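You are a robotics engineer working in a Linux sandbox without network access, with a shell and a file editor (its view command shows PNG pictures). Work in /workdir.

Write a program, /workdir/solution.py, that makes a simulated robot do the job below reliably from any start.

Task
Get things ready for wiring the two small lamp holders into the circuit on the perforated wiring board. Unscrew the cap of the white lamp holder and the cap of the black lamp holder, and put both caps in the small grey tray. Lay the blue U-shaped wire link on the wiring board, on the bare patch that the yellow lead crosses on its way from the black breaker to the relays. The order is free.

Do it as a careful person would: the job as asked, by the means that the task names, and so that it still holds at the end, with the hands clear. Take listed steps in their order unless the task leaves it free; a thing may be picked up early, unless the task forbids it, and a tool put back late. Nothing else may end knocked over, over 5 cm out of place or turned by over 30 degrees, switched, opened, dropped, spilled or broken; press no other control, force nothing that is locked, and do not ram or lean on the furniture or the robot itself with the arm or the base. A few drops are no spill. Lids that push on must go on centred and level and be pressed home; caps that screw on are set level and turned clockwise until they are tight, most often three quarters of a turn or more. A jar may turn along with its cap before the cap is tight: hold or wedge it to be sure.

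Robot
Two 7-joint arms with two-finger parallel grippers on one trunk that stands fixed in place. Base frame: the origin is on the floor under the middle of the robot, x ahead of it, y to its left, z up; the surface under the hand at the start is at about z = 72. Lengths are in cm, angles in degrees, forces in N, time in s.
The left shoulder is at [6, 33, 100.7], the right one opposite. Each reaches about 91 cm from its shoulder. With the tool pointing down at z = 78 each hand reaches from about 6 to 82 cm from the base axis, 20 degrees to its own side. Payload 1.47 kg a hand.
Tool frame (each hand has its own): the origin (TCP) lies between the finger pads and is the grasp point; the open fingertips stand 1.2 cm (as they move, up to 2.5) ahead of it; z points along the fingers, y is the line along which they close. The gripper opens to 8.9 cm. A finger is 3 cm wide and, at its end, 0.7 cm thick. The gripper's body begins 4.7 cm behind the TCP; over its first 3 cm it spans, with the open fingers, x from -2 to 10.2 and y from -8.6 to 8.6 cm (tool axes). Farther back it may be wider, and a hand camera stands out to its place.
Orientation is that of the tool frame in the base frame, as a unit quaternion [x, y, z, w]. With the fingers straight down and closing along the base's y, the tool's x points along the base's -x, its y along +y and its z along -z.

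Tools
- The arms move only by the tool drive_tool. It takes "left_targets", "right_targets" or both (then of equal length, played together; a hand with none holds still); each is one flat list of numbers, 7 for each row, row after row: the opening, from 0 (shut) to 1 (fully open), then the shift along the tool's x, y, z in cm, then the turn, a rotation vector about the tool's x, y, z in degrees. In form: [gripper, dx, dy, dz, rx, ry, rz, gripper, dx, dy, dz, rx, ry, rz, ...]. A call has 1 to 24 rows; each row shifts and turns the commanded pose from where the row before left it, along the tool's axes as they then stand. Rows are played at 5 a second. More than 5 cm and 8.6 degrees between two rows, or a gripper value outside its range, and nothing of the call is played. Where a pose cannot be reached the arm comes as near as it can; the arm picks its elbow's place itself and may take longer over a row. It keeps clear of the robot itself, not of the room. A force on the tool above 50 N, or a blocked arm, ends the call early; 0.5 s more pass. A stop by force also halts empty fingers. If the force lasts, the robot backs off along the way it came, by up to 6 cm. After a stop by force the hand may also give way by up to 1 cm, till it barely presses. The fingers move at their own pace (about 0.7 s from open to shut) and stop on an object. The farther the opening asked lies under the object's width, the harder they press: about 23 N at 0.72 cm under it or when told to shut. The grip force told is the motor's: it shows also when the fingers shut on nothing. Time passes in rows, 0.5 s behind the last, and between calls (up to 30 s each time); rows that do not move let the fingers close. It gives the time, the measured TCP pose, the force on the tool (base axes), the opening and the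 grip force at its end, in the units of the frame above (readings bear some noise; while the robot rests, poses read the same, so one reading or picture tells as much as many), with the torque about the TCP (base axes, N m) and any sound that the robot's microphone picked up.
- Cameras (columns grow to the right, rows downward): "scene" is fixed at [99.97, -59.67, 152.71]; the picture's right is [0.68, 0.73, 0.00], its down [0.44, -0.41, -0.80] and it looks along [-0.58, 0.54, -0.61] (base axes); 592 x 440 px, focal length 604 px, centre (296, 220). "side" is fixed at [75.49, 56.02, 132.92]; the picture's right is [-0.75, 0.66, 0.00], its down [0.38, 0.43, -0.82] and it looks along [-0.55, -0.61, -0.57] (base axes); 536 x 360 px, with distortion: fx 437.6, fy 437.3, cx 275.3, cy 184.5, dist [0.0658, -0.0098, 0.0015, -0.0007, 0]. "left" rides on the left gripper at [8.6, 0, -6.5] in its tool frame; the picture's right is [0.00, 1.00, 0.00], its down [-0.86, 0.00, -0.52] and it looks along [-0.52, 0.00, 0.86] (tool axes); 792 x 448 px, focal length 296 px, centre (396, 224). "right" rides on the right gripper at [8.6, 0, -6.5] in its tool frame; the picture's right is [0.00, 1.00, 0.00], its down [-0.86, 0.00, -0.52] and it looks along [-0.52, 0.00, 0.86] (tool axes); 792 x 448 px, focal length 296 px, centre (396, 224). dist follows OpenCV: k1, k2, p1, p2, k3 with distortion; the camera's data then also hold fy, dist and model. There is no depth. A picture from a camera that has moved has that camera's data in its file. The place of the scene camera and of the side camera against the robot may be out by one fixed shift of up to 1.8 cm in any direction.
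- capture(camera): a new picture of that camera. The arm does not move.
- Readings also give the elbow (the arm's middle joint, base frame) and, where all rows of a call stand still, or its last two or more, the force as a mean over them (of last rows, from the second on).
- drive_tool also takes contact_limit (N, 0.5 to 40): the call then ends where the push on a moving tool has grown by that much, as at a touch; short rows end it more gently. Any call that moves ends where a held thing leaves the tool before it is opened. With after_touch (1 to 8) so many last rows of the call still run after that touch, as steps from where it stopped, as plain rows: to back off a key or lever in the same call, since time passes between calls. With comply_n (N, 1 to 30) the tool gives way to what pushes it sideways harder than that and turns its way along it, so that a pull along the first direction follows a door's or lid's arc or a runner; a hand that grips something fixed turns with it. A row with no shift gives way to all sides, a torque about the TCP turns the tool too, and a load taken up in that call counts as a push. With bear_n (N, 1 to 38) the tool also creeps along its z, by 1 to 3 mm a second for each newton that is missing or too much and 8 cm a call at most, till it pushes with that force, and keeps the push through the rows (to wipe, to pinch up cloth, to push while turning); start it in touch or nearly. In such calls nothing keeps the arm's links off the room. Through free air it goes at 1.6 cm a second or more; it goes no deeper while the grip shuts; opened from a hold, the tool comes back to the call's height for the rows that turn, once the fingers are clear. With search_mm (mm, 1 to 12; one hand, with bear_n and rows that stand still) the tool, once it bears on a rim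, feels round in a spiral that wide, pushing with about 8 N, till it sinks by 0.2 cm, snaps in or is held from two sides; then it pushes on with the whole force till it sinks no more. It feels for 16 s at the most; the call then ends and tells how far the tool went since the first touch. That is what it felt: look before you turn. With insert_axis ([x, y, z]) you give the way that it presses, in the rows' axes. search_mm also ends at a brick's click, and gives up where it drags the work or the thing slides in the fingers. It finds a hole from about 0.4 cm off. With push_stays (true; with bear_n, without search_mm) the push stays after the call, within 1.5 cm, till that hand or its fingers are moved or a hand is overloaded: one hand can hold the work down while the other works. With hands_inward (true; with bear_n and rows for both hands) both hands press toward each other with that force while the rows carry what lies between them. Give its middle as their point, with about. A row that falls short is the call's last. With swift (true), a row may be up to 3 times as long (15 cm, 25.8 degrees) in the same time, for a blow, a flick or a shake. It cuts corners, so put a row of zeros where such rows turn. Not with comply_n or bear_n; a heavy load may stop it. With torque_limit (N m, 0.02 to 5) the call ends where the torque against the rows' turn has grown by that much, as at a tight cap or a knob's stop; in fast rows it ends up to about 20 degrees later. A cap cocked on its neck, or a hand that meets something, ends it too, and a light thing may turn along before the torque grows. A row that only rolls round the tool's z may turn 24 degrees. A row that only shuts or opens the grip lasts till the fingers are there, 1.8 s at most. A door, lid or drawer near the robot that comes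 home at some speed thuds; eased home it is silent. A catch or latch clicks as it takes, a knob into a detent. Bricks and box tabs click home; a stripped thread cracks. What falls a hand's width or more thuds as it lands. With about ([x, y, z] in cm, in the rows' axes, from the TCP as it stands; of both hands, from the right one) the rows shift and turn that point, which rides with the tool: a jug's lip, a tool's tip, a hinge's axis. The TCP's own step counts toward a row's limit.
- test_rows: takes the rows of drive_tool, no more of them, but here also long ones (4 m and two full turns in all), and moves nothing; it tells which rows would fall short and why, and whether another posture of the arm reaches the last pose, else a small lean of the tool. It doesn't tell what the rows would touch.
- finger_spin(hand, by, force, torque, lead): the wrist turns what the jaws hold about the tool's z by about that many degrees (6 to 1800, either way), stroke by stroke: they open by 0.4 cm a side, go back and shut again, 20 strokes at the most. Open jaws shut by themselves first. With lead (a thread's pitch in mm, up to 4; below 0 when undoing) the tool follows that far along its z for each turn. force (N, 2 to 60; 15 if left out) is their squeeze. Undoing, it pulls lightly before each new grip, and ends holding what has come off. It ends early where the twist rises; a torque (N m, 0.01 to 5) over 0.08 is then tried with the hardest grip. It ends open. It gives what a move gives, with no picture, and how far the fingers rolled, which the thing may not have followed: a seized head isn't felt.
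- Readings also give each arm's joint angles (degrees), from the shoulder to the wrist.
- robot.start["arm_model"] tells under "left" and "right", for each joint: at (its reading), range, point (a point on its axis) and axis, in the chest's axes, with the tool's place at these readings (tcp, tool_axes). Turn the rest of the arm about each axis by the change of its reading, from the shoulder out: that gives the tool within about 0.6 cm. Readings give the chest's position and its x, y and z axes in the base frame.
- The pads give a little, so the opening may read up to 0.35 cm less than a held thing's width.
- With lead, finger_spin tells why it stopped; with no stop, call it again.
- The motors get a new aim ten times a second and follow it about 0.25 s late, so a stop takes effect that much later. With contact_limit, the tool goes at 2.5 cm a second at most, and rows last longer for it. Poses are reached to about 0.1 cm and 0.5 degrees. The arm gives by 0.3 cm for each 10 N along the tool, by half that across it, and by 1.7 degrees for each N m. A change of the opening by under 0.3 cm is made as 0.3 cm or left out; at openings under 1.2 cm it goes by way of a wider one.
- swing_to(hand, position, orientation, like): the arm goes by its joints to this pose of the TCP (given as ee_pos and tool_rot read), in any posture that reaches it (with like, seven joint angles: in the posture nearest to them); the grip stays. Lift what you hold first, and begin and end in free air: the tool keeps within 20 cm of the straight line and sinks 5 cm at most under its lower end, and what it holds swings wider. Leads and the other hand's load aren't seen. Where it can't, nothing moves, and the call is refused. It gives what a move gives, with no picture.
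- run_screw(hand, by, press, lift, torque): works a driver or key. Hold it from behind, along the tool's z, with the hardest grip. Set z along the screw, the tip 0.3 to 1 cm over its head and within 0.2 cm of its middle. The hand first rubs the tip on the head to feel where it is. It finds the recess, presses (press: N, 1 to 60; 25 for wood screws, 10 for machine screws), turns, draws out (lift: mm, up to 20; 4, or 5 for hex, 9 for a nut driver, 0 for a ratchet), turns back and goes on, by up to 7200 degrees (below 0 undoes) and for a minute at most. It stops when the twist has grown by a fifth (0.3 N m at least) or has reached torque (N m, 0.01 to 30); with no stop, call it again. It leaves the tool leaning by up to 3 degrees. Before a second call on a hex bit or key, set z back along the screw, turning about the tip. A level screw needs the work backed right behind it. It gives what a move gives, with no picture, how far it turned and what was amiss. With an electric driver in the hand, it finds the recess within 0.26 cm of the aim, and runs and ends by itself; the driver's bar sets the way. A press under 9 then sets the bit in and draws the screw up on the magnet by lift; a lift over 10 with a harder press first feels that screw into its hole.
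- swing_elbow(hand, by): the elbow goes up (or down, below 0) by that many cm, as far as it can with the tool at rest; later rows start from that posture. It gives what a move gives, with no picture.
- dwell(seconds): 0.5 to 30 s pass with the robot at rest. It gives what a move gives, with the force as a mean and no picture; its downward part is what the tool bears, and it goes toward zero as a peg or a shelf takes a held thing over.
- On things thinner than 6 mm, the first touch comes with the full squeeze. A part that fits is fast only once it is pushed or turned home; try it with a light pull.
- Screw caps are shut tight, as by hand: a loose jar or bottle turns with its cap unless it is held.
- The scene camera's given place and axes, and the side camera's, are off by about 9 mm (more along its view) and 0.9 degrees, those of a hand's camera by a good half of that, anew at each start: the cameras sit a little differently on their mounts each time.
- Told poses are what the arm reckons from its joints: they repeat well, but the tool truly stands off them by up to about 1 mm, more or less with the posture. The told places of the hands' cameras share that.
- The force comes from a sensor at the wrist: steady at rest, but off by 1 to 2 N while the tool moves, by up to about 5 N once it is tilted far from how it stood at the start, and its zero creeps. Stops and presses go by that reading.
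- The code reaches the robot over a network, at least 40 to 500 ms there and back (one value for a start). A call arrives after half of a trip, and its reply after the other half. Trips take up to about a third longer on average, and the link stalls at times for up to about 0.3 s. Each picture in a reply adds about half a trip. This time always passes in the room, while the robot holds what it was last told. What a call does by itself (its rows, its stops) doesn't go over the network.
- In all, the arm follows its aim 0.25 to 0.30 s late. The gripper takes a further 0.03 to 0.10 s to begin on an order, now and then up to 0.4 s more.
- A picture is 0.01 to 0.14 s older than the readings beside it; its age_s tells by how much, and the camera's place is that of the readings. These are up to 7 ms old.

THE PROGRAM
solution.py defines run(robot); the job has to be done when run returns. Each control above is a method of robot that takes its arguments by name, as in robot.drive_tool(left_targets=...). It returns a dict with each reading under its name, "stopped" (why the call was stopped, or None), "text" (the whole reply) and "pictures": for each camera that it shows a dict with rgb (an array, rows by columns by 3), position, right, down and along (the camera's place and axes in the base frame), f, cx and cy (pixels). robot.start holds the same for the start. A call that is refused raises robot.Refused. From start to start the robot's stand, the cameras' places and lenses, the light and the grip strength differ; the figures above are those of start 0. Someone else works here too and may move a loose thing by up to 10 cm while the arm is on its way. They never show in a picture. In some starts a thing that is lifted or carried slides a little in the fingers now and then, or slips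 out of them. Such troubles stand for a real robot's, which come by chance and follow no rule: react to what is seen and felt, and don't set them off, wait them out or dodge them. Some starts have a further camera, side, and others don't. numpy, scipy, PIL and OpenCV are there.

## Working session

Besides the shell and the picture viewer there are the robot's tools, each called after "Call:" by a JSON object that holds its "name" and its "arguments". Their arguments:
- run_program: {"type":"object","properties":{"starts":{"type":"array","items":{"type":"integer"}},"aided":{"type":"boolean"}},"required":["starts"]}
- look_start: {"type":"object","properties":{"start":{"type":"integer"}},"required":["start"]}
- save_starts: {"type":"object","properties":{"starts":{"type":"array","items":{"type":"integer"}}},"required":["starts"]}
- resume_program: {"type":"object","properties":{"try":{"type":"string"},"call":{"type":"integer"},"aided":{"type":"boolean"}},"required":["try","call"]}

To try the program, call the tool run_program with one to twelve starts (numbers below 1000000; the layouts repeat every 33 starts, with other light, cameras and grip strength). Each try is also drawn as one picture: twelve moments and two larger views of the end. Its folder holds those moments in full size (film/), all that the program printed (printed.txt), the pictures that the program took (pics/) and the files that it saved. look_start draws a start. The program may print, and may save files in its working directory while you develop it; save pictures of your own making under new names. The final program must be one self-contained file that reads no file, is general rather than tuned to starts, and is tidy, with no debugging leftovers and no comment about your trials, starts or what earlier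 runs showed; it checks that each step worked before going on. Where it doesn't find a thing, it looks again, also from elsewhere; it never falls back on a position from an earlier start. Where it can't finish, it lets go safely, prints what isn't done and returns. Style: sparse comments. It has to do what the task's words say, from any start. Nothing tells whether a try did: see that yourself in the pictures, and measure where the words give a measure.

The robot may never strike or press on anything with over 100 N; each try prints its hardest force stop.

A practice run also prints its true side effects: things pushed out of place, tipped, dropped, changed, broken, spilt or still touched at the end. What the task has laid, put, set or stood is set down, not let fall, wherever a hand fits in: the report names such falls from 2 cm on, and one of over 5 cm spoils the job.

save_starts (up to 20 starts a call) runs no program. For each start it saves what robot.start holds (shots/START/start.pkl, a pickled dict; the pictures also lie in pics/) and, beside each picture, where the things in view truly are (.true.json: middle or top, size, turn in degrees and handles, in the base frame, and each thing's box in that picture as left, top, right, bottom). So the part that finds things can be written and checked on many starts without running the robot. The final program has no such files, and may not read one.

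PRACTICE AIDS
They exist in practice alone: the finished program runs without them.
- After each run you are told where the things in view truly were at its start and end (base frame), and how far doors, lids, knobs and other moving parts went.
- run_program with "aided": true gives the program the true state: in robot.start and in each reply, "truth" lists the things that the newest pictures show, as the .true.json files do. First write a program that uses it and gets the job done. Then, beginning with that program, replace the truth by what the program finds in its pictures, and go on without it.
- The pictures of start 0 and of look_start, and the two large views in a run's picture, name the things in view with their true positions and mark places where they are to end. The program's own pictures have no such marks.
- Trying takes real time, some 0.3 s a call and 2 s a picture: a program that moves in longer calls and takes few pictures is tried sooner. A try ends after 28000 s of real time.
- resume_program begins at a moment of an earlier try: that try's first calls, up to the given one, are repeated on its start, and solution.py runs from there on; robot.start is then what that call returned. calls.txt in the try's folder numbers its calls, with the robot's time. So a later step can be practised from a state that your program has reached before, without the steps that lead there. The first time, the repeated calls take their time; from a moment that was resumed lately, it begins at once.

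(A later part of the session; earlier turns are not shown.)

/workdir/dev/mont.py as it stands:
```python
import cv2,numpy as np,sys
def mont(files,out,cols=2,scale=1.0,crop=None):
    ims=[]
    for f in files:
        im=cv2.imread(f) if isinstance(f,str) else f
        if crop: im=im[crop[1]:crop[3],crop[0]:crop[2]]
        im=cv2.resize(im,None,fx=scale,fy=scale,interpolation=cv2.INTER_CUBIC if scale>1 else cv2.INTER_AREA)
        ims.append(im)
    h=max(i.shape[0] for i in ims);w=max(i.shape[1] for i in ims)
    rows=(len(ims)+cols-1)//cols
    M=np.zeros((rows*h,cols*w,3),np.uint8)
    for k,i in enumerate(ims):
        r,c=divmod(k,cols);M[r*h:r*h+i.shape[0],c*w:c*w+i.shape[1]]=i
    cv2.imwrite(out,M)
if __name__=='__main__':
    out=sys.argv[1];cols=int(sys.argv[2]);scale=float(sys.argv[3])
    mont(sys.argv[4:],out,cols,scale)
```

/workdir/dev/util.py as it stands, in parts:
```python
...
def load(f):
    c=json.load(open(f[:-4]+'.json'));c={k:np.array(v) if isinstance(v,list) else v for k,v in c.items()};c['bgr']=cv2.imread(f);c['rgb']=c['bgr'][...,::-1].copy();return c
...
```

```bash
cd /workdir; cat dev/cal1.py; cat dev/e5.py; cat shots/1/pics/*right*.true.json | head -c 5000
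```

```text
exec(open('dev/util.py').read())
from scipy.spatial.transform import Rotation as Rot
from scipy.optimize import minimize
from scipy.ndimage import map_coordinates
def edges(w,tip,P=(1.55,1.55,0.65,0.0)):
    xf,xr,th,dy=P
    E=[]
    for s in (1,-1):
        y=w/2+dy
        seg=[((xf,y+0.15,tip),(xf,y+th-0.1,tip),(0,0,1),4),((1.1,y,tip),(-1.1,y,tip),(0,0,1),10),((-xr,y,tip-0.5),(-xr,y,tip-3),(-1,0,0),10),((xf,y+th,tip-0.3),(xf,y+th,tip-1.1),(0,1,0),6)]
        for a,b,n,k in seg:
            for t in np.linspace(0,1,k):
                p=np.array(a)*(1-t)+np.array(b)*t
                E.append([p*[1,s,1],(np.array(b)-a)*[1,s,1],np.array(n)*[1,s,1]])
    return np.array(E)
def toolcam(d,h):
    c=d['pictures'][h];R=Rot.from_quat(d[h+'_tool_rot']).as_matrix()
    return R.T@(c['position']-d[h+'_ee_pos']),R.T@np.column_stack([c['right'],c['down'],c['along']]),c
def px(c,P,pos,ax):
    q=(P-pos)@ax;return q[...,:2]/q[...,2:]*c['f']+[c['cx']-0.5,c['cy']-0.5]
def fit(d,h,P=(1.55,1.55,0.65,0.0),tip=1.2,rot=True):
    pos,ax,c=toolcam(d,h)
    E=edges(d[h+'_gripper_width'],tip,P)
    u=px(c,E[:,0],pos,ax);t=px(c,E[:,0]+0.01*E[:,1],pos,ax)-u;n=t[:,::-1]*[1,-1];n/=np.linalg.norm(n,axis=1)[:,None]
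    n*=np.sign(((px(c,E[:,0]+0.01*E[:,2],pos,ax)-u)*n).sum(1))[:,None]
    L=np.log(c['rgb'].max(2).astype(np.float32)+12)
    def sc(u,L,r):
        a=map_coordinates(L,np.moveaxis((u+r*n)[...,::-1],-1,0),order=1,mode='nearest');b=map_coordinates(L,np.moveaxis((u-r*n)[...,::-1],-1,0),order=1,mode='nearest')
        return np.tanh((a-b)/0.6).mean(-1)
    g=np.arange(-1.2,1.21,0.12);G=np.stack(np.meshgrid(g,g,g),-1).reshape(-1,1,3)
    s=sc(px(c,E[:,0],pos+G,ax),cv2.GaussianBlur(L,(0,0),2),3);v=np.r_[G[s.argmax(),0],0,0,0]
    L1=cv2.GaussianBlur(L,(0,0),1)
    cost=lambda v:-sc(px(c,E[:,0],pos+v[:3],Rot.from_rotvec(v[3:]*rot,degrees=True).as_matrix()@ax),L1,1.0)+0.002*(v[3:]**2).sum()/0.3**2
    o=minimize(cost,v,method='Nelder-Mead',options=dict(initial_simplex=np.vstack([v,v+np.diag([.06]*3+[.3]*3)]),xatol=0.003,fatol=1e-4,maxfev=1500))
    v=o.x.copy();v[3:]*=rot
    return v,-o.fun,px(c,E[:,0],pos+v[:3],Rot.from_rotvec(v[3:],degrees=True).as_matrix()@ax)
def err(s,d,h,v):
    c=d['pictures'][h];R=Rot.from_quat(d[h+'_tool_rot']).as_matrix()
    pos=c['position']+R@v[:3];ax=R@Rot.from_rotvec(v[3:],degrees=True).as_matrix()@R.T@np.column_stack([c['right'],c['down'],c['along']])
    out=[]
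    for t in json.load(open(f'shots/{s}/pics/000_{h}.true.json'))['things']:
        if 'box' in t and any(k in t['name'] for k in('wire link','button','current dial','plug','screw')):
            b=t['box']
            if b[0]<2 or b[1]<2 or b[2]>790: continue
            u=np.array([(b[0]+b[2])/2,(b[1]+b[3])/2]);ray=ax@np.r_[(u-[c['cx'],c['cy']])/c['f'],1]
            p=pos+ray*(t['centre'][2]-pos[2])/ray[2];out.append((p-t['centre'])[:2])
    return np.median(out,0) if out else None
if __name__=='__main__':
    ims=[];V=[];E0=[];E1=[]
    for s in range(40):
        d=pickle.load(open(f'shots/{s}/start.pkl','rb'))
        for h in('left','right'):
            v,sc,u=fit(d,h);V.append(np.r_[v,sc])
            e0,e1=err(s,d,h,np.zeros(6)),err(s,d,h,v)
            if e0 is not None: E0.append(e0);E1.append(e1)
            if s<3:
                im=cv2.resize((255*(d['pictures'][h]['rgb'][270:,180:610,::-1]/255.)**0.6).astype(np.uint8),None,fx=2,fy=2,interpolation=cv2.INTER_CUBIC)
                for p in u: cv2.circle(im,(int(round((p[0]-180)*2+.5)),int(round((p[1]-270)*2+.5))),1,(0,0,255),-1)
                ims.append(im)
    V=np.array(V);print(V.mean(0),V.std(0),np.sort(V[:,6])[:8]);print(np.mean(E0,0),np.std(E0,0),np.mean(E1,0),np.std(E1,0),len(E1))
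    mont(ims,'viz/a.png',2,1)
def run(robot):
    r=R_(robot)
    D=frame(180,90)
    for h,name,hd in (('right','black',0),):
        B=np.array(r.T[name+' lamp holder']['centre'])
        def st(tag):
            o=r.last
            b,c=r.T[name+' lamp holder'],r.T.get(name+' holder cap')
            p,R=r.pose(h)
            print(tag,o['t'],'body',b['centre'],b['yaw'],b['tilt'],'cap',c['centre'][2],c['tilt'],'rel',(c['yaw']-b['yaw']+180)%360-180,'tcp',o[h+'_ee_pos'],np.round(np.degrees(R[:2,2]),1),'F',o[h+'_contact_force'],'T',o[h+'_wrist_torque'][2],'w',o[h+'_gripper_width'],o['stopped'] or '')
            return (c['yaw']-b['yaw']+180)%360-180
        r.move('left',[35,38,100],D)
        r.move(h,[B[0],B[1],88],frame(90,90))
        r.move(h,[B[0],B[1],88],frame(hd,90))
        r.cap(h)
        for k in range(8):
            r.move(h,[B[0],B[1],78.6],frame(hd,90),g=0.6)
            r.move(h,None,None,g=0.0)
            st('shut')
            o=r.drive(h,[[0,0,0,0,0,0,0]]*8,bear_n=18,push_stays=True)
            st('bear')
            for j in range(2):
                o=r.drive(h,[[0,0,0,0,0,0,-10]]*8,bear_n=18,push_stays=(j==0))
                st('turn')
            r.drive(h,[[0,0,0,0,0,0,0]]*2)
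            st('rest')
            r.drive(h,[[0,0,0,-0.4,0,0,0]]*3)
            st('lift')
            r.cap(h)
            if r.T[name+' holder cap']['centre'][2]-r.T[name+' lamp holder']['centre'][2]>3.9: break
            r.drive(h,[[0,0,0,0.2,0,0,0]]*10,contact_limit=2)
            st('down')
            r.move(h,None,None,g=0.6)
            r.move(h,None,frame(hd+80,90))
        r.drive(h,[[0,0,0,-0.5,0,0,0]]*6)
        st('up');r.cap(h);r.cap('scene')
{"time_s": 0.0, "things": [{"name": "blue wire link", "centre": [32.3, -2.0, 72.1], "size": [3.3, 1.6, 0.3], "yaw": 0.0, "tilt": 0, "foot_top_z": [72.0, 72.3], "box": [547, 29, 566, 64]}, {"name": "free corner of the practice board", "top": [46.5, -25.0, 73.6], "size": [7.0, 9.0], "yaw": -90.0}, {"name": "white lamp holder", "centre": [40.0, 20.0, 73.7], "size": [3.9, 3.7, 3.5], "yaw": -90.0, "tilt": 0, "foot_top_z": [72.0, 75.5], "box": [695, 101, 752, 139]}, {"name": "black lamp holder", "centre": [45.0, -5.0, 73.7], "size": [3.9, 3.7, 3.5], "yaw": -90.0, "tilt": 0, "foot_top_z": [72.0, 75.5], "box": [493, 142, 523, 171]}, {"name": "first relay dial cover", "centre": [49.3, -30.3, 81.4], "moves": "turns", "axis": [0.05, 1.0, 0.0], "pivot": [50.5, -30.4, 81.4], "now": -0.0, "shut_open": [0.0, 110.0], "box": [301, 210, 317, 227]}, {"name": "first relay current dial", "centre": [49.5, -30.4, 81.1], "moves": "turns", "axis": [0.0, 0.0, -1.0], "pivot": [49.5, -30.4, 81.3], "now": 0.0, "shut_open": [0.0, 126.0], "box": [305, 214, 313, 221]}, {"name": "first relay test button", "centre": [49.5, -31.7, 81.4], "moves": "slides", "axis": [0.0, 0.0, -1.0], "now": -0.0, "shut_open": [0.0, 0.2], "box": [293, 216, 300, 224]}, {"name": "feed lead relay end", "centre": [47.0, -30.0, 79.6], "size": [2.5, 0.3, 0.4], "yaw": -3.0, "tilt":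 0, "foot_top_z": [79.4, 79.8], "box": [310, 184, 314, 196]}, {"name": "first relay reset button", "centre": [48.9, -32.9, 81.2], "moves": "slides", "axis": [0.0, 0.0, -1.0], "now": -0.0, "shut_open": [0.0, 0.2], "box": [282, 210, 290, 218]}, {"name": "yellow feed lead", "centre": [42.0, -23.7, 77.0], "corners": [[45.8, -29.9, 79.6], [38.8, -18.0, 74.8], [37.2, -19.2, 74.5], [44.2, -30.5, 79.6]], "top_z": 79.6, "box": [303, 95, 416, 185]}, {"name": "breaker lever", "centre": [38.1, -24.4, 76.9], "moves": "turns", "axis": [1.0, 0.03, 0.0], "pivot": [38.1, -24.7, 76.2], "now": -22.0, "shut_open": [-22.0, 22.0], "box": [350, 103, 361, 115]}, {"name": "second relay dial cover", "centre": [49.1, -35.0, 81.4], "moves": "turns", "axis": [0.05, 1.0, 0.0], "pivot": [50.2, -35.1, 81.4], "now": -0.0, "shut_open": [0.0, 110.0], "box": [260, 208, 277, 225]}, {"name": "second relay current dial", "centre": [49.2, -35.1, 81.1], "moves": "turns", "axis": [0.0, 0.0, -1.0], "pivot": [49.2, -35.1, 81.3], "now": 63.0, "shut_open": [0.0, 126.0], "box": [265, 212, 272, 220]}, {"name": "second relay test button", "centre": [49.3, -36.4, 81.4], "moves": "slides", "axis": [0.0, 0.0, -1.0], "now": -0.0, "shut_open": [0.0, 0.2], "box": [252, 214, 260, 222]}, {"name": "white holder cap", "centre": [40.0, 20.0, 76.8], "size": [3.5, 3.3, 2.7], "yaw": -90.0, "tilt": 0, "foot_top_z": [75.5, 78.2], "box": [722, 108, 770, 141]}, {"name": "second relay reset button", "centre": [48.6, -37.6, 81.2], "moves": "slides", "axis": [0.0, 0.0, -1.0], "now": -0.0, "shut_open": [0.0, 0.2], "box": [241, 209, 249, 216]}]}
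```

View /workdir/start0/pics/000_scene.png

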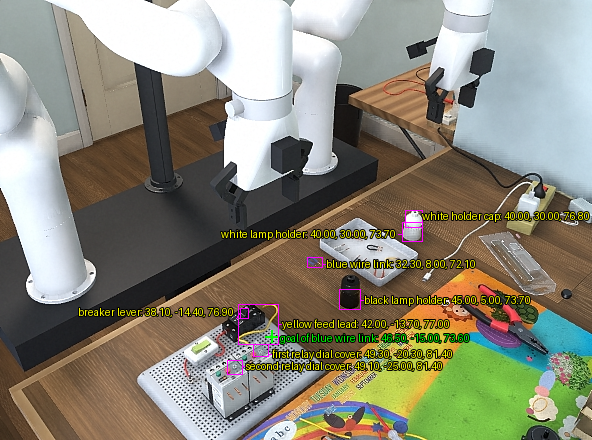

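```bash
cd /workdir; ls runs/*/pics | head -60; python dev/mont.py viz/a.png 2 1 shots/1/pics/000_right.png shots/1/pics/000_left.png shots/2/pics/000_right.png shots/2/pics/000_left.png; python - <<'E'
import pickle,numpy as np
for s in range(0,40):
    d=pickle.load(open(f'shots/{s}/start.pkl','rb'))
    print(s,d['left_ee_pos'],d['right_ee_pos'],[round(v) for v in d['left_joint angles']],[round(v) for v in d['right_joint angles']],d['chest position'],np.round(np.degrees(np.arctan2(d['chest axes'][0][1],d['chest axes'][0][0])),1),list(d['pictures'])[-1])
E
```

```text
runs/003_start0/pics:
000_left.json
000_left.png
000_right.json
000_right.png
000_scene.json
000_scene.png
000_side.json
000_side.png
002_right.json
002_right.png
004_left.json
004_left.png
008_right.json
008_right.png
010_right.json
010_right.png
011_scene.json
011_scene.png
012_side.json
012_side.png
014_right.json
014_right.png
015_scene.json
015_scene.png
018_right.json
018_right.png
021_right.json
021_right.png
024_right.json
024_right.png

runs/004_start0/pics:
000_left.json
000_left.png
000_right.json
000_right.png
000_scene.json
000_scene.png
000_side.json
000_side.png

runs/005_start0/pics:
000_left.json
000_left.png
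000_right.json
000_right.png
000_scene.json
000_scene.png
000_side.json
000_side.png
003_right.json
003_right.png
006_right.json
006_right.png
008_right.json
008_right.png
011_right.json
011_right.png
013_right.json
0 [43.52, 30.9, 103.25] [44.09, -14.21, 102.81] [84, -50, -56, 123, -39, 90, -140] [66, -13, -36, 118, -8, 73, -147] [-0.01, 0.02, 100.71] -0.0 side
1 [47.91, 11.81, 102.87] [41.59, -20.19, 103.9] [21, -2, 6, 109, 0, 73, -153] [81, -32, -48, 124, -24, 80, -138] [0.01, 0.0, 100.71] -0.0 side
2 [36.38, 14.58, 108.89] [42.44, -18.52, 108.37] [61, -26, -23, 120, -10, 85, -139] [82, -28, -47, 114, -20, 86, -140] [0.0, -0.0, 100.7] -0.0 side
3 [39.45, 24.17, 105.74] [37.85, -10.16, 109.76] [69, -37, -40, 126, -22, 84, -143] [54, -17, -15, 112, -4, 84, -140] [-0.01, 0.01, 100.71] -0.0 side
4 [37.68, 10.68, 109.4] [48.49, -22.32, 100.54] [60, -19, -21, 114, -6, 84, -139] [102, -38, -71, 116, -36, 80, -137] [0.0, 0.01, 100.7] 0.0 side
5 [43.27, 16.48, 103.76] [42.13, -19.13, 104.87] [40, -14, -14, 120, -4, 74, -153] [82, -30, -48, 121, -22, 81, -138] [-0.0, 0.0, 100.69] -0.0 side
6 [43.04, 24.96, 103.12] [44.09, -14.22, 103.14] [72, -31, -48, 125, -23, 79, -147] [66, -13, -36, 117, -8, 73, -147] [-0.0, 0.01, 100.71] -0.0 side
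7 [37.11, 12.49, 108.47] [39.76, -23.68, 109.3] [61, -22, -22, 118, -8, 83, -139] [77, -38, -42, 119, -25, 91, -139] [-0.01, -0.01, 100.69] -0.0 side
8 [40.37, 22.66, 108.16] [37.51, -11.34, 109.25] [36, -24, -15, 121, -6, 83, -157] [48, -19, -12, 115, -4, 84, -142] [-0.0, 0.01, 100.69] 0.0 side
9 [48.29, 36.44, 102.57] [44.88, -11.33, 101.9] [-64, -18, 53, 118, 15, 74, 162] [36, -6, -6, 115, -1, 71, -150] [-0.01, 0.0, 100.69] 0.0 side
10 [44.36, 13.18, 106.0] [51.94, -23.12, 99.62] [56, -10, -26, 112, -5, 78, -149] [-74, 26, 98, 112, -27, 74, -147] [0.01, -0.0, 100.68] -0.0 side
11 [42.43, 18.48, 100.6] [43.5, -15.91, 106.41] [38, -17, -15, 127, -5, 69, -154] [86, -23, -50, 114, -18, 81, -140] [-0.0, -0.0, 100.7] -0.0 side
12 [44.75, 29.17, 99.82] [44.93, -11.16, 101.91] [91, -53, -62, 125, -45, 88, -135] [33, -6, -4, 115, 0, 71, -150] [0.0, 0.01, 100.71] -0.0 side
13 [42.74, 17.78, 102.28] [42.64, -17.94, 107.91] [39, -16, -15, 124, -4, 72, -154] [83, -27, -48, 114, -20, 85, -140] [-0.02, -0.0, 100.68] -0.0 side
14 [45.78, 20.47, 104.47] [46.39, -18.89, 101.03] [71, -18, -46, 117, -14, 77, -151] [100, -32, -67, 118, -30, 77, -136] [0.01, -0.01, 100.69] -0.0 side
15 [40.53, 22.34, 103.74] [57.69, -8.48, 103.83] [90, -46, -52, 125, -34, 87, -130] [-6, 24, 42, 80, -16, 82, -145] [-0.0, 0.0, 100.7] -0.0 side
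16 [44.04, 14.24, 104.71] [41.11, -21.41, 106.14] [40, -11, -13, 115, -2, 76, -152] [79, -34, -46, 121, -24, 84, -139] [-0.0, 0.0, 100.7] -0.0 side
17 [41.84, 19.72, 101.86] [44.42, -12.88, 99.98] [38, -19, -16, 127, -5, 72, -155] [47, -8, -18, 120, -3, 68, -150] [-0.01, 0.01, 100.7] -0.0 side
18 [43.18, 16.68, 107.38] [37.79, -10.31, 107.95] [40, -15, -14, 114, -3, 80, -153] [50, -18, -12, 116, -4, 81, -141] [0.01, -0.0, 100.7] 0.0 side
19 [47.5, 24.47, 101.61] [43.83, -14.91, 100.81] [88, -30, -64, 119, -27, 77, -146] [83, -19, -51, 121, -15, 71, -142] [0.0, -0.01, 100.69] -0.0 side
20 [48.13, 23.21, 100.54] [37.6, -11.04, 108.34] [92, -28, -67, 119, -26, 74, -145] [48, -18, -11, 116, -4, 82, -142] [0.0, 0.01, 100.7] -0.0 side
21 [43.32, 16.28, 106.18] [43.87, -14.65, 103.25] [40, -14, -14, 116, -3, 78, -153] [83, -19, -50, 118, -15, 75, -142] [0.01, 0.0, 100.7] -0.0 side
22 [43.83, 23.35, 107.48] [44.68, -11.93, 101.01] [65, -24, -41, 116, -16, 83, -151] [40, -7, -11, 118, -1, 70, -150] [0.01, 0.0, 100.69] -0.0 side
23 [40.7, 22.1, 109.84] [43.38, -16.06, 103.72] [53, -25, -27, 117, -11, 86, -151] [83, -22, -50, 119, -17, 77, -141] [-0.03, -0.01, 100.68] -0.0 side
24 [41.87, 19.76, 101.69] [37.36, -11.79, 108.07] [38, -19, -16, 127, -5, 71, -155] [61, -21, -22, 118, -8, 82, -138] [-0.0, 0.0, 100.72] -0.0 side
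25 [40.46, 22.33, 108.74] [42.92, -17.41, 102.52] [36, -24, -15, 120, -6, 84, -157] [82, -25, -50, 122, -20, 76, -140] [-0.0, 0.02, 100.72] -0.0 side
26 [40.01, 23.22, 108.91] [44.28, -13.57, 103.32] [84, -41, -46, 118, -28, 93, -135] [60, -11, -30, 116, -6, 74, -148] [0.0, 0.01, 100.7] -0.0 side
27 [41.83, 19.8, 102.86] [42.25, -18.95, 101.09] [38, -20, -16, 126, -5, 73, -155] [81, -29, -50, 126, -22, 74, -139] [-0.0, -0.01, 100.7] -0.0 side
28 [46.23, 26.82, 101.46] [44.42, -12.83, 104.06] [83, -34, -60, 122, -30, 78, -146] [47, -9, -18, 114, -3, 75, -150] [0.0, -0.0, 100.72] -0.0 side
29 [41.31, 20.91, 106.91] [44.48, -12.82, 104.28] [38, -21, -15, 121, -6, 80, -156] [47, -9, -18, 114, -3, 75, -150] [0.0, -0.01, 100.71] -0.0 side
30 [40.5, 22.39, 105.13] [43.88, -14.75, 101.8] [37, -24, -16, 126, -7, 78, -156] [83, -19, -51, 120, -15, 72, -141] [-0.01, -0.02, 100.71] -0.0 side
31 [42.08, 19.25, 105.2] [44.57, -12.67, 103.52] [39, -19, -15, 121, -5, 77, -155] [47, -9, -18, 115, -3, 74, -150] [0.01, 0.0, 100.7] -0.0 side
32 [41.03, 21.39, 103.32] [37.02, -12.75, 108.09] [38, -22, -16, 127, -6, 75, -156] [61, -23, -22, 119, -8, 83, -139] [-0.0, 0.0, 100.7] -0.0 side
33 [38.89, 25.11, 108.59] [44.07, -14.14, 103.8] [68, -38, -38, 122, -22, 90, -143] [66, -13, -36, 116, -8, 75, -147] [-0.01, -0.02, 100.7] -0.0 side
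34 [44.04, 14.19, 99.11] [42.68, -17.86, 103.76] [40, -10, -13, 123, -2, 66, -152] [82, -26, -49, 121, -20, 78, -140] [-0.0, -0.01, 100.7] -0.0 side
35 [40.9, 21.87, 105.32] [36.47, -14.4, 109.68] [37, -23, -16, 124, -6, 78, -156] [58, -25, -20, 118, -9, 86, -140] [-0.01, -0.01, 100.7] -0.0 side
36 [40.05, 23.17, 105.33] [47.66, -13.01, 105.73] [70, -34, -40, 125, -22, 83, -143] [23, -4, 3, 106, 0, 77, -154] [-0.0, -0.0, 100.7] -0.0 side
37 [37.52, 11.2, 106.58] [41.47, -20.53, 102.21] [61, -20, -22, 119, -8, 80, -138] [80, -33, -48, 126, -24, 78, -138] [0.01, -0.01, 100.69] -0.0 side
38 [47.08, 28.21, 103.49] [44.73, -11.94, 98.97] [73, -26, -56, 118, -21, 78, -155] [35, -6, -6, 120, -1, 66, -151] [-0.01, 0.01, 100.7] -0.0 side
39 [44.34, 30.27, 104.7] [45.39, -8.95, 100.38] [-65, -36, 53, 121, 28, 84, 158] [26, -3, 5, 114, 0, 69, -149] [-0.0, -0.0, 100.69] -0.0 side
```

View /workdir/viz/a.png

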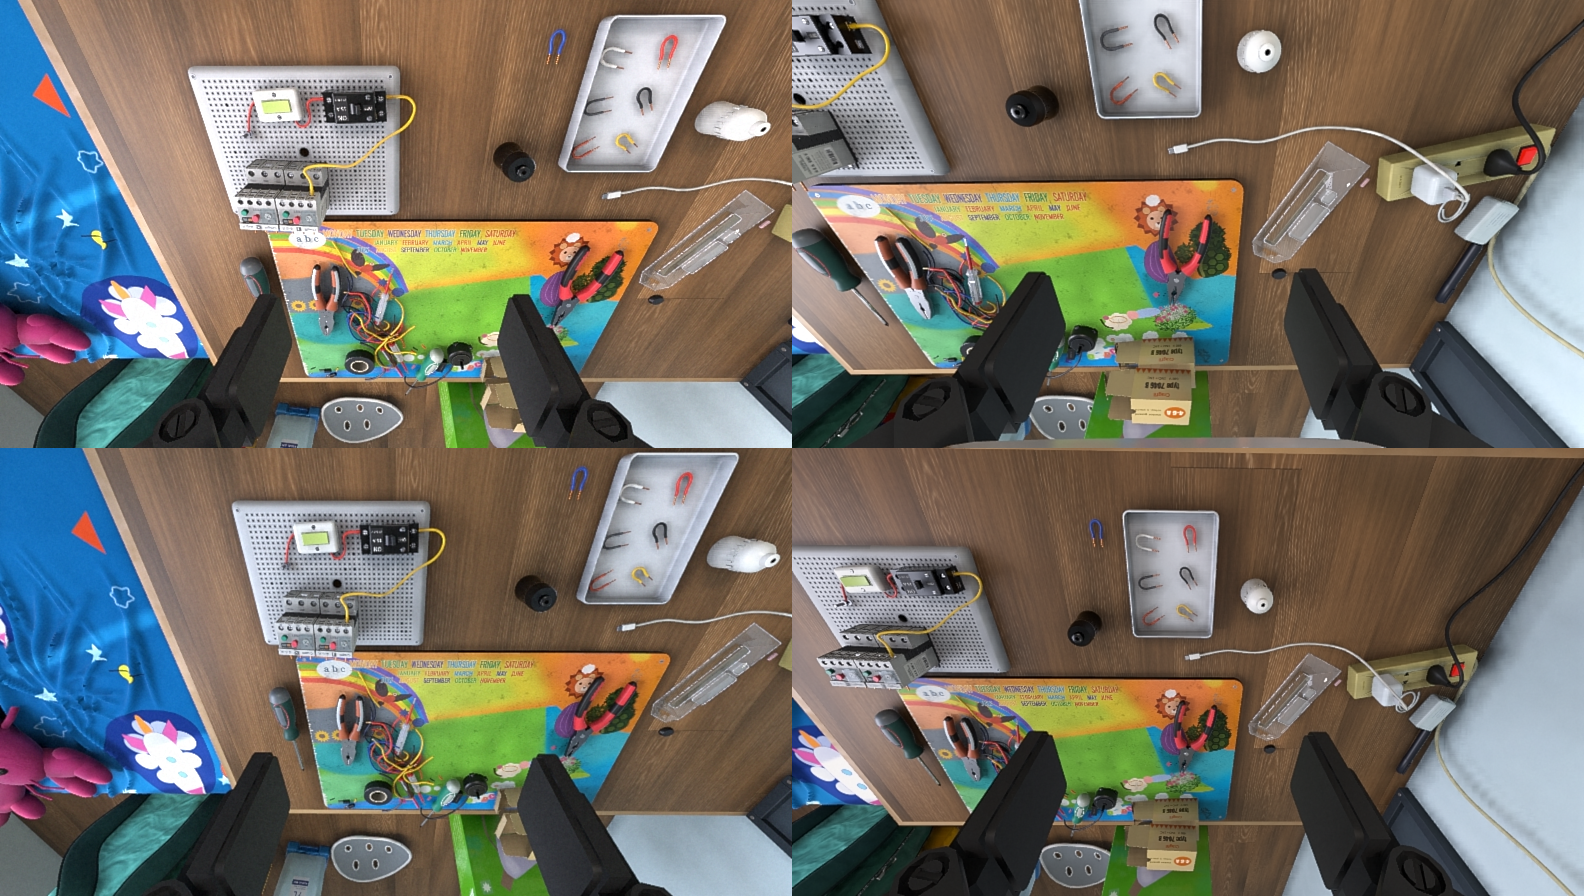

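```bash
cd /workdir; ls runs/007_start1 runs/007_start1/pics; cat runs/007_start1/printed.txt | head -40; cat runs/008_start5/printed.txt | head -60; cat shots/1/pics/000_left.true.json | python -c "
import json,sys
for t in json.load(sys.stdin)['things']: print({k:v for k,v in t.items() if k!='box'})" | grep -v relay | cut -c1-220
```

```text
runs/007_start1:
calls.txt
film
film.png
pics
printed.txt
solution.py

runs/007_start1/pics:
000_left.json
000_left.png
000_right.json
000_right.png
000_scene.json
000_scene.png
000_side.json
000_side.png
004_right.json
004_right.png
026_left.json
026_left.png
black shut body [45.0, -5.0, 73.8] -90.0 1 rel 0.0 tcp [45.1, -4.98, 78.52] F [0.0, -0.1, -0.1] T [0.03, -0.01, 0.0] w 3.4 27.3 None
black turn 8 body [45.2, -5.0, 73.8] -83.0 1 rel 0.0 tcp [45.22, -5.01, 78.5] F [0.0, -1.5, 7.7] T [-0.03, -0.07, -0.02] w 3.4 28.0 None
black turn 10 body [45.4, -5.0, 73.8] -75.0 1 rel 0.0 tcp [45.37, -5.0, 78.52] F [1.4, -2.7, 9.4] T [-0.03, -0.02, 0.01] w 3.4 27.9 None
black turn 12 body [45.5, -4.9, 73.7] -68.0 1 rel 0.0 tcp [45.5, -4.91, 78.52] F [2.5, -1.0, 10.5] T [0.1, -0.09, -0.04] w 3.4 27.4 None
black turn 14 body [45.5, -4.8, 73.7] -60.0 1 rel 0.0 tcp [45.53, -4.85, 78.49] F [2.3, -0.5, 14.0] T [0.2, -0.05, -0.04] w 3.4 27.8 None
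black turn 16 body [45.6, -4.8, 73.7] -55.0 0 rel 3.0 tcp [45.58, -4.79, 78.49] F [2.5, -1.0, 16.3] T [0.16, 0.02, -0.07] w 3.4 27.7 None
black turn 18 body [45.6, -4.8, 73.7] -53.0 0 rel 8.0 tcp [45.6, -4.76, 78.48] F [1.7, -0.1, 17.7] T [0.05, -0.02, -0.06] w 3.4 28.3 None
black turn 20 body [45.6, -4.8, 73.7] -53.0 0 rel 16.0 tcp [45.6, -4.74, 78.48] F [-0.3, -1.9, 21.8] T [0.05, 0.02, -0.05] w 3.4 28.1 None
white shut body [40.0, 20.0, 73.7] -90.0 0 rel 0.0 tcp [39.93, 20.0, 78.56] F [-0.4, -0.5, 0.0] T [0.07, -0.07, 0.0] w 3.52 27.4 None
white turn 8 body [40.2, 19.9, 73.7] -83.0 0 rel 0.0 tcp [40.05, 19.88, 78.55] F [-1.8, -1.3, 8.6] T [0.08, 0.03, -0.02] w 3.52 27.9 None
white turn 10 body [40.3, 19.9, 73.7] -77.0 0 rel 2.0 tcp [40.21, 19.89, 78.57] F [-0.1, 0.0, 9.3] T [0.05, -0.08, -0.05] w 3.52 28.2 None
white turn 12 body [40.4, 19.9, 73.7] -70.0 0 rel 2.0 tcp [40.34, 19.89, 78.55] F [0.0, 0.9, 12.8] T [0.15, -0.08, -0.07] w 3.52 27.7 None
white turn 14 body [40.5, 20.0, 73.7] -64.0 0 rel 4.0 tcp [40.4, 19.96, 78.54] F [1.4, 2.7, 13.8] T [0.25, 0.01, -0.08] w 3.52 28.0 None
white turn 16 body [40.5, 19.9, 73.7] -62.0 0 rel 9.0 tcp [40.41, 19.93, 78.52] F [0.0, 1.1, 14.7] T [0.1, -0.08, -0.08] w 3.52 27.4 None
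white turn 18 body [40.5, 19.9, 73.7] -62.0 0 rel 16.0 tcp [40.41, 19.92, 78.52] F [-0.1, 1.6, 17.4] T [0.1, 0.1, -0.06] w 3.52 27.9 None
shut 12.4 body [45.0, 0.0, 73.7] -90.0 0 cap 76.8 0 rel 0.0 tcp [45.0, 0.02, 78.57] [ 0.2 -0.2] F [-0.1, 0.2, 0.1] T 0.01 w 3.53 
bear 14.8 body [45.1, 0.0, 73.7] -90.0 1 cap 76.9 1 rel 0.0 tcp [45.1, 0.07, 78.54] [0.3 0.1] F [-3.9, -2.1, 15.4] T 0.02 w 3.53 
turn 17.1 body [45.4, 0.0, 73.7] -74.0 0 cap 76.9 0 rel 63.0 tcp [45.38, 0.09, 78.36] [0.6 0.4] F [-1.3, -4.1, 17.7] T -0.01 w 3.53 
turn 19.4 body [45.4, 0.0, 73.7] -74.0 0 cap 76.9 0 rel 142.0 tcp [45.3, 0.07, 78.33] [ 0.5 -0.1] F [-3.3, -5.2, 17.8] T -0.02 w 3.53 
rest 20.6 body [45.4, 0.0, 73.7] -74.0 0 cap 76.9 0 rel 142.0 tcp [45.31, 0.07, 78.33] [ 0.5 -0.1] F [-3.0, -5.0, 17.7] T -0.01 w 3.53 
lift 21.9 body [45.0, -0.1, 73.8] -74.0 0 cap 77.0 0 rel 142.0 tcp [44.95, 0.02, 78.43] [-0.  -0.2] F [-0.2, 0.2, -0.1] T 0.01 w 3.53 
down 23.5 body [45.1, -0.1, 73.7] -74.0 0 cap 76.9 0 rel 142.0 tcp [45.01, 0.05, 78.34] [-0.  -0.2] F [0.0, 0.0, 0.4] T 0.01 w 3.53 stopped in row 3 (right hand): the force on the tool changed by as much as was asked; the commanded pose now lies on the row's line, as far along as the tool got
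shut 32.0 body [45.1, 0.0, 73.7] -74.0 0 cap 76.9 0 rel 143.0 tcp [45.01, 0.04, 78.69] [-0.1  0.2] F [0.2, -0.1, 0.1] T 0.01 w 3.39 
bear 34.4 body [45.1, 0.0, 73.8] -74.0 1 cap 76.9 1 rel 145.0 tcp [45.16, 0.1, 78.6] [0.2 0.3] F [-4.2, -4.1, 17.7] T -0.01 w 3.36 
turn 36.7 body [45.1, 0.0, 73.7] -73.0 0 cap 77.0 0 rel -136.0 tcp [45.12, 0.09, 78.53] [0.3 0.4] F [-3.5, -3.5, 16.3] T 0.0 w 3.36 
turn 39.0 body [45.2, 0.0, 73.7] -73.0 0 cap 77.0 0 rel -56.0 tcp [45.13, 0.1, 78.48] [0.2 0.1] F [-6.3, -6.1, 19.4] T -0.01 w 3.36 
rest 40.2 body [45.2, 0.1, 73.7] -73.0 0 cap 77.0 0 rel -56.0 tcp [45.15, 0.11, 78.47] [0.4 0.1] F [-5.8, -5.8, 19.1] T 0.0 w 3.36 
lift 41.5 body [45.0, 0.0, 73.9] -72.0 0 cap 77.2 0 rel -56.0 tcp [44.96, 0.05, 78.65] [0.1 0.1] F [0.1, -0.3, 0.1] T 0.0 w 3.36 
down 43.1 body [45.0, 0.0, 73.7] -72.0 0 cap 77.0 0 rel -56.0 tcp [44.95, 0.07, 78.47] [0.1 0.1] F [0.3, -0.3, 0.0] T 0.02 w 3.36 stopped in row 3 (right hand): the force on the tool changed by as much as was asked; the commanded pose now lies on the row's line, as far along as the tool got
shut 51.3 body [45.0, 0.0, 73.7] -73.0 0 cap 77.0 0 rel -56.0 tcp [44.97, 0.06, 78.55] [ 0.1 -0.3] F [-0.1, -0.1, 0.3] T 0.01 w 3.53 
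bear 53.6 body [45.1, 0.1, 73.8] -73.0 2 cap 77.0 2 rel -56.0 tcp [45.15, 0.11, 78.5] [ 0.3 -0.1] F [-5.1, -3.9, 18.6] T -0.01 w 3.53 
turn 56.0 body [45.1, 0.0, 73.7] -72.0 0 cap 77.0 0 rel 22.0 tcp [45.07, 0.16, 78.36] [ 0.2 -0. ] F [-4.6, -3.9, 16.6] T -0.01 w 3.53 
turn 58.3 body [45.2, 0.1, 73.7] -71.0 1 cap 77.1 1 rel 99.0 tcp [45.07, 0.15, 78.15] [ 0.1 -0.1] F [-5.5, -4.5, 16.4] T -0.02 w 3.47 
rest 59.4 body [45.2, 0.1, 73.7] -71.0 1 cap 77.1 1 rel 99.0 tcp [45.07, 0.16, 78.14] [ 0.2 -0. ] F [-5.3, -4.6, 16.3] T -0.01 w 3.47 
lift 60.8 body [45.0, -0.1, 74.0] -71.0 1 cap 77.4 1 rel 99.0 tcp [44.96, -0.01, 78.43] [-0.  -0.2] F [0.1, 0.0, 0.1] T 0.01 w 3.47 
down 62.5 body [45.1, 0.0, 73.7] -71.0 1 cap 77.1 1 rel 99.0 tcp [45.01, 0.02, 78.16] [ 0.1 -0.2] F [0.3, 0.0, 0.2] T 0.02 w 3.47 stopped in row 4 (right hand): the force on the tool changed by as much as was asked; the commanded pose now lies on the row's line, as far along as the tool got
shut 70.7 body [45.1, 0.0, 73.7] -71.0 0 cap 77.1 0 rel 99.0 tcp [45.02, 0.07, 78.53] [ 0.1 -0.1] F [0.0, 0.2, 0.3] T 0.01 w 3.44 
bear 73.0 body [45.1, 0.1, 73.7] -71.0 1 cap 77.1 1 rel 101.0 tcp [45.14, 0.11, 78.41] [0.3 0.1] F [-4.9, -3.6, 17.5] T -0.01 w 3.44 
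turn 75.4 body [45.1, 0.1, 73.7] -70.0 0 cap 77.1 0 rel -175.0 tcp [45.15, 0.23, 78.21] [0.4 0. ] F [-4.4, -3.0, 17.3] T 0.0 w 3.36 
turn 77.7 body [45.3, 0.0, 73.7] -65.0 0 cap 77.1 0 rel -100.0 tcp [45.2, 0.17, 78.16] [ 0.5 -0.1] F [-4.7, -4.8, 18.0] T -0.03 w 3.36 
rest 78.8 body [45.3, 0.0, 73.7] -65.0 0 cap 77.1 0 rel -100.0 tcp [45.2, 0.17, 78.16] [0.5 0. ] F [-4.6, -4.2, 17.7] T -0.01 w 3.36 
lift 80.2 body [45.2, 0.0, 73.7] -65.0 0 cap 77.3 0 rel -100.0 tcp [44.97, -0.0, 78.35] [0.5 0. ] F [0.4, 0.1, 0.0] T 0.01 w 3.36 
down 81.8 body [45.2, 0.0, 73.7] -65.0 0 cap 77.1 0 rel -100.0 tcp [45.0, 0.07, 78.15] [ 0.5 -0.1] F [0.2, -0.1, 0.0] T 0.01 w 3.36 stopped in row 3 (right hand): the force on the tool changed by as much as was asked; the commanded pose now lies on the row's line, as far along as the tool got
shut 90.0 body [45.2, 0.0, 73.7] -65.0 0 cap 77.1 0 rel -100.0 tcp [44.99, 0.04, 78.56] [-0.2 -0.2] F [-0.1, 0.2, 0.2] T 0.02 w 3.53 
bear 92.3 body [45.2, 0.0, 73.7] -65.0 1 cap 77.2 1 rel -101.0 tcp [45.12, 0.12, 78.53] [0.1 0.1] F [-3.7, -3.2, 16.2] T 0.0 w 3.53 
turn 94.6 body [45.5, 0.2, 73.7] -51.0 0 cap 77.1 0 rel -37.0 tcp [45.44, 0.18, 78.32] [0.5 0.1] F [1.1, -1.8, 14.1] T -0.02 w 3.47 
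turn 97.0 body [45.5, 0.2, 73.7] -49.0 0 cap 77.1 0 rel 33.0 tcp [45.4, 0.26, 77.9] [0.5 0.4] F [1.2, -0.4, 14.7] T 0.0 w 3.39 
rest 98.1 body [45.5, 0.2, 73.7] -49.0 0 cap 77.1 0 rel 33.0 tcp [45.4, 0.26, 77.9] [0.5 0.4] F [1.4, -0.3, 14.4] T 0.01 w 3.39 
lift 99.4 body [45.0, 0.0, 73.7] -49.0 0 cap 77.4 1 rel 33.0 tcp [44.98, 0.05, 78.14] [-0.1  0.1] F [0.1, -0.1, -0.1] T 0.01 w 3.39 
down 101.1 body [45.0, 0.1, 73.7] -49.0 0 cap 77.2 1 rel 33.0 tcp [45.02, 0.08, 77.91] [-0.1  0.1] F [-0.1, -0.1, 0.7] T 0.02 w 3.39 stopped in row 3 (right hand): the force on the tool changed by as much as was asked; the commanded pose now lies on the row's line, as far along as the tool got
shut 109.8 body [45.0, -0.1, 73.7] -50.0 0 cap 77.2 1 rel 33.0 tcp [45.03, -0.06, 78.62] [-0.   0.2] F [0.1, -0.1, 0.0] T 0.0 w 3.53 
bear 112.1 body [45.3, 0.1, 73.7] -51.0 0 cap 77.1 0 rel 34.0 tcp [45.27, 0.16, 78.54] [0.5 0.6] F [-3.4, -2.9, 18.4] T 0.0 w 3.53 
turn 114.5 body [45.3, 0.1, 73.7] -50.0 0 cap 77.1 0 rel 112.0 tcp [45.3, 0.21, 78.49] [0.6 0.4] F [-2.5, -2.3, 16.3] T -0.01 w 3.53 
turn 116.8 body [45.3, 0.1, 73.7] -49.0 0 cap 77.1 0 rel -169.0 tcp [45.3, 0.21, 78.44] [0.8 0.2] F [-3.0, -3.0, 18.4] T -0.01 w 3.53 
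rest 118.0 body [45.3, 0.2, 73.7] -49.0 0 cap 77.1 0 rel -169.0 tcp [45.3, 0.22, 78.44] [0.8 0.1] F [-2.9, -3.1, 18.4] T 0.01 w 3.53 
lift 119.3 body [45.0, -0.1, 73.7] -48.0 0 cap 77.3 1 rel -170.0 tcp [44.98, -0.07, 78.62] [0.  0.1] F [-0.3, 0.0, 0.1] T 0.01 w 3.53 
down 121.0 body [45.1, 0.0, 73.7] -48.0 0 cap 77.1 0 rel -170.0 tcp [45.04, -0.0, 78.44] [0.  0.1] F [0.0, 0.1, 0.5] T 0.01 w 3.53 stopped in row 3 (right hand): the force on the tool changed by as much as was asked; the commanded pose now lies on the row's line, as far along as the tool got
shut 129.1 body [45.1, 0.0, 73.7] -47.0 0 cap 77.2 0 rel -168.0 tcp [44.95, 0.06, 78.64] [0.3 0.1] F [0.0, 0.0, 0.0] T 0.01 w 3.36 
bear 131.5 body [45.2, 0.1, 73.7] -47.0 0 cap 77.1 0 rel -168.0 tcp [45.16, 0.2, 78.59] [0.6 0.3] F [-4.5, -4.0, 17.5] T 0.01 w 3.36 
turn 133.8 body [45.4, 0.2, 73.7] -42.0 0 cap 77.1 0 rel -94.0 tcp [45.35, 0.26, 78.51] [1.  0.2] F [-1.5, -2.8, 17.0] T -0.02 w 3.36 
turn 136.2 body [45.4, 0.2, 73.7] -42.0 0 cap 77.1 0 rel -14.0 tcp [45.36, 0.3, 78.42] [1.1 0.4] F [-0.3, -1.5, 18.9] T -0.01 w 3.36 
rest 137.3 body [45.4, 0.2, 73.7] -42.0 0 cap 77.1 0 rel -14.0 tcp [45.36, 0.3, 78.42] [1.1 0.4] F [-0.1, -1.6, 18.6] T 0.01 w 3.36 
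lift 138.6 body [45.0, 0.0, 73.7] -41.0 0 cap 77.2 1 rel -15.0 tcp [44.96, 0.01, 78.44] [0.5 0.3] F [0.0, 0.0, 0.7] T 0.01 w 3.36 
down 140.1 body [44.9, 0.0, 73.7] -41.0 0 cap 77.2 1 rel -15.0 tcp [44.96, 0.06, 78.44] [0.5 0.1] F [0.0, 0.2, 0.8] T 0.01 w 3.36 stopped in row 2 (right hand): the force on the tool changed by as much as was asked; the commanded pose now lies on the row's line, as far along as the tool got
shut 148.9 body [44.9, -0.1, 73.7] -42.0 0 cap 77.1 1 rel -16.0 tcp [45.04, -0.1, 78.68] [-0.   0.1] F [0.0, 0.2, 0.1] T 0.01 w 3.53 
bear 151.2 body [45.1, 0.1, 73.7] -43.0 0 cap 77.1 0 rel -15.0 tcp [45.28, 0.16, 78.66] [0.3 0.5] F [-3.1, -2.5, 18.2] T 0.01 w 3.53 
turn 153.6 body [45.2, 0.1, 73.7] -42.0 0 cap 77.1 0 rel 63.0 tcp [45.19, 0.28, 78.54] [0.5 0.6] F [-3.9, -1.3, 17.8] T -0.05 w 3.47 
turn 155.9 body [45.3, 0.1, 73.7] -39.0 0 cap 77.1 0 rel 138.0 tcp [45.15, 0.22, 78.41] [0.5 0.4] F [-3.6, -1.7, 17.1] T -0.01 w 3.47 
rest 157.0 body [45.3, 0.1, 73.7] -39.0 0 cap 77.1 0 rel 138.0 tcp [45.16, 0.22, 78.41] [0.5 0.4] F [-3.4, -1.7, 17.1] T 0.01 w 3.47 
lift 158.4 body [45.1, -0.2, 73.7] -39.0 0 cap 77.3 1 rel 138.0 tcp [45.02, -0.05, 78.57] [ 0.1 -0.2] F [-0.1, 0.1, -0.2] T 0.0 w 3.47 
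down 160.0 body [45.2, -0.1, 73.7] -38.0 0 cap 77.2 1 rel 137.0 tcp [45.05, 0.01, 78.4] [ 0.1 -0.1] F [0.1, -0.1, 0.4] T 0.01 w 3.47 stopped in row 3 (right hand): the force on the tool changed by as much as was asked; the commanded pose now lies on the row's line, as far along as the tool got
up 165.8 body [45.1, -0.1, 73.7] -37.0 0 cap 79.8 1 rel 137.0 tcp [45.01, -0.03, 81.42] [-0.2  0.3] F [0.0, -0.1, -0.2] T 0.0 w 3.53 
{'name': 'blue wire link', 'centre': [32.3, -2.0, 72.1], 'size': [3.3, 1.6, 0.3], 'yaw': 0.0, 'tilt': 0, 'foot_top_z': [72.0, 72.3]}
{'name': 'free corner of the practice board', 'top': [46.5, -25.0, 73.6], 'size': [7.0, 9.0], 'yaw': -90.0}
{'name': 'white lamp holder', 'centre': [40.0, 20.0, 73.7], 'size': [3.9, 3.7, 3.5], 'yaw': -90.0, 'tilt': 0, 'foot_top_z': [72.0, 75.5]}
{'name': 'black lamp holder', 'centre': [45.0, -5.0, 73.7], 'size': [3.9, 3.7, 3.5], 'yaw': -90.0, 'tilt': 0, 'foot_top_z': [72.0, 75.5]}
{'name': 'yellow feed lead', 'centre': [42.0, -23.7, 77.0], 'corners': [[45.8, -29.9, 79.6], [38.8, -18.0, 74.8], [37.2, -19.2, 74.5], [44.2, -30.5, 79.6]], 'top_z': 79.6}
{'name': 'breaker lever', 'centre': [38.1, -24.4, 76.9], 'moves': 'turns', 'axis': [1.0, 0.03, 0.0], 'pivot': [38.1, -24.7, 76.2], 'now': -22.0, 'shut_open': [-22.0, 22.0]}
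{'name': 'white holder cap', 'centre': [40.0, 20.0, 76.8], 'size': [3.5, 3.3, 2.7], 'yaw': -90.0, 'tilt': 0, 'foot_top_z': [75.5, 78.2]}
```

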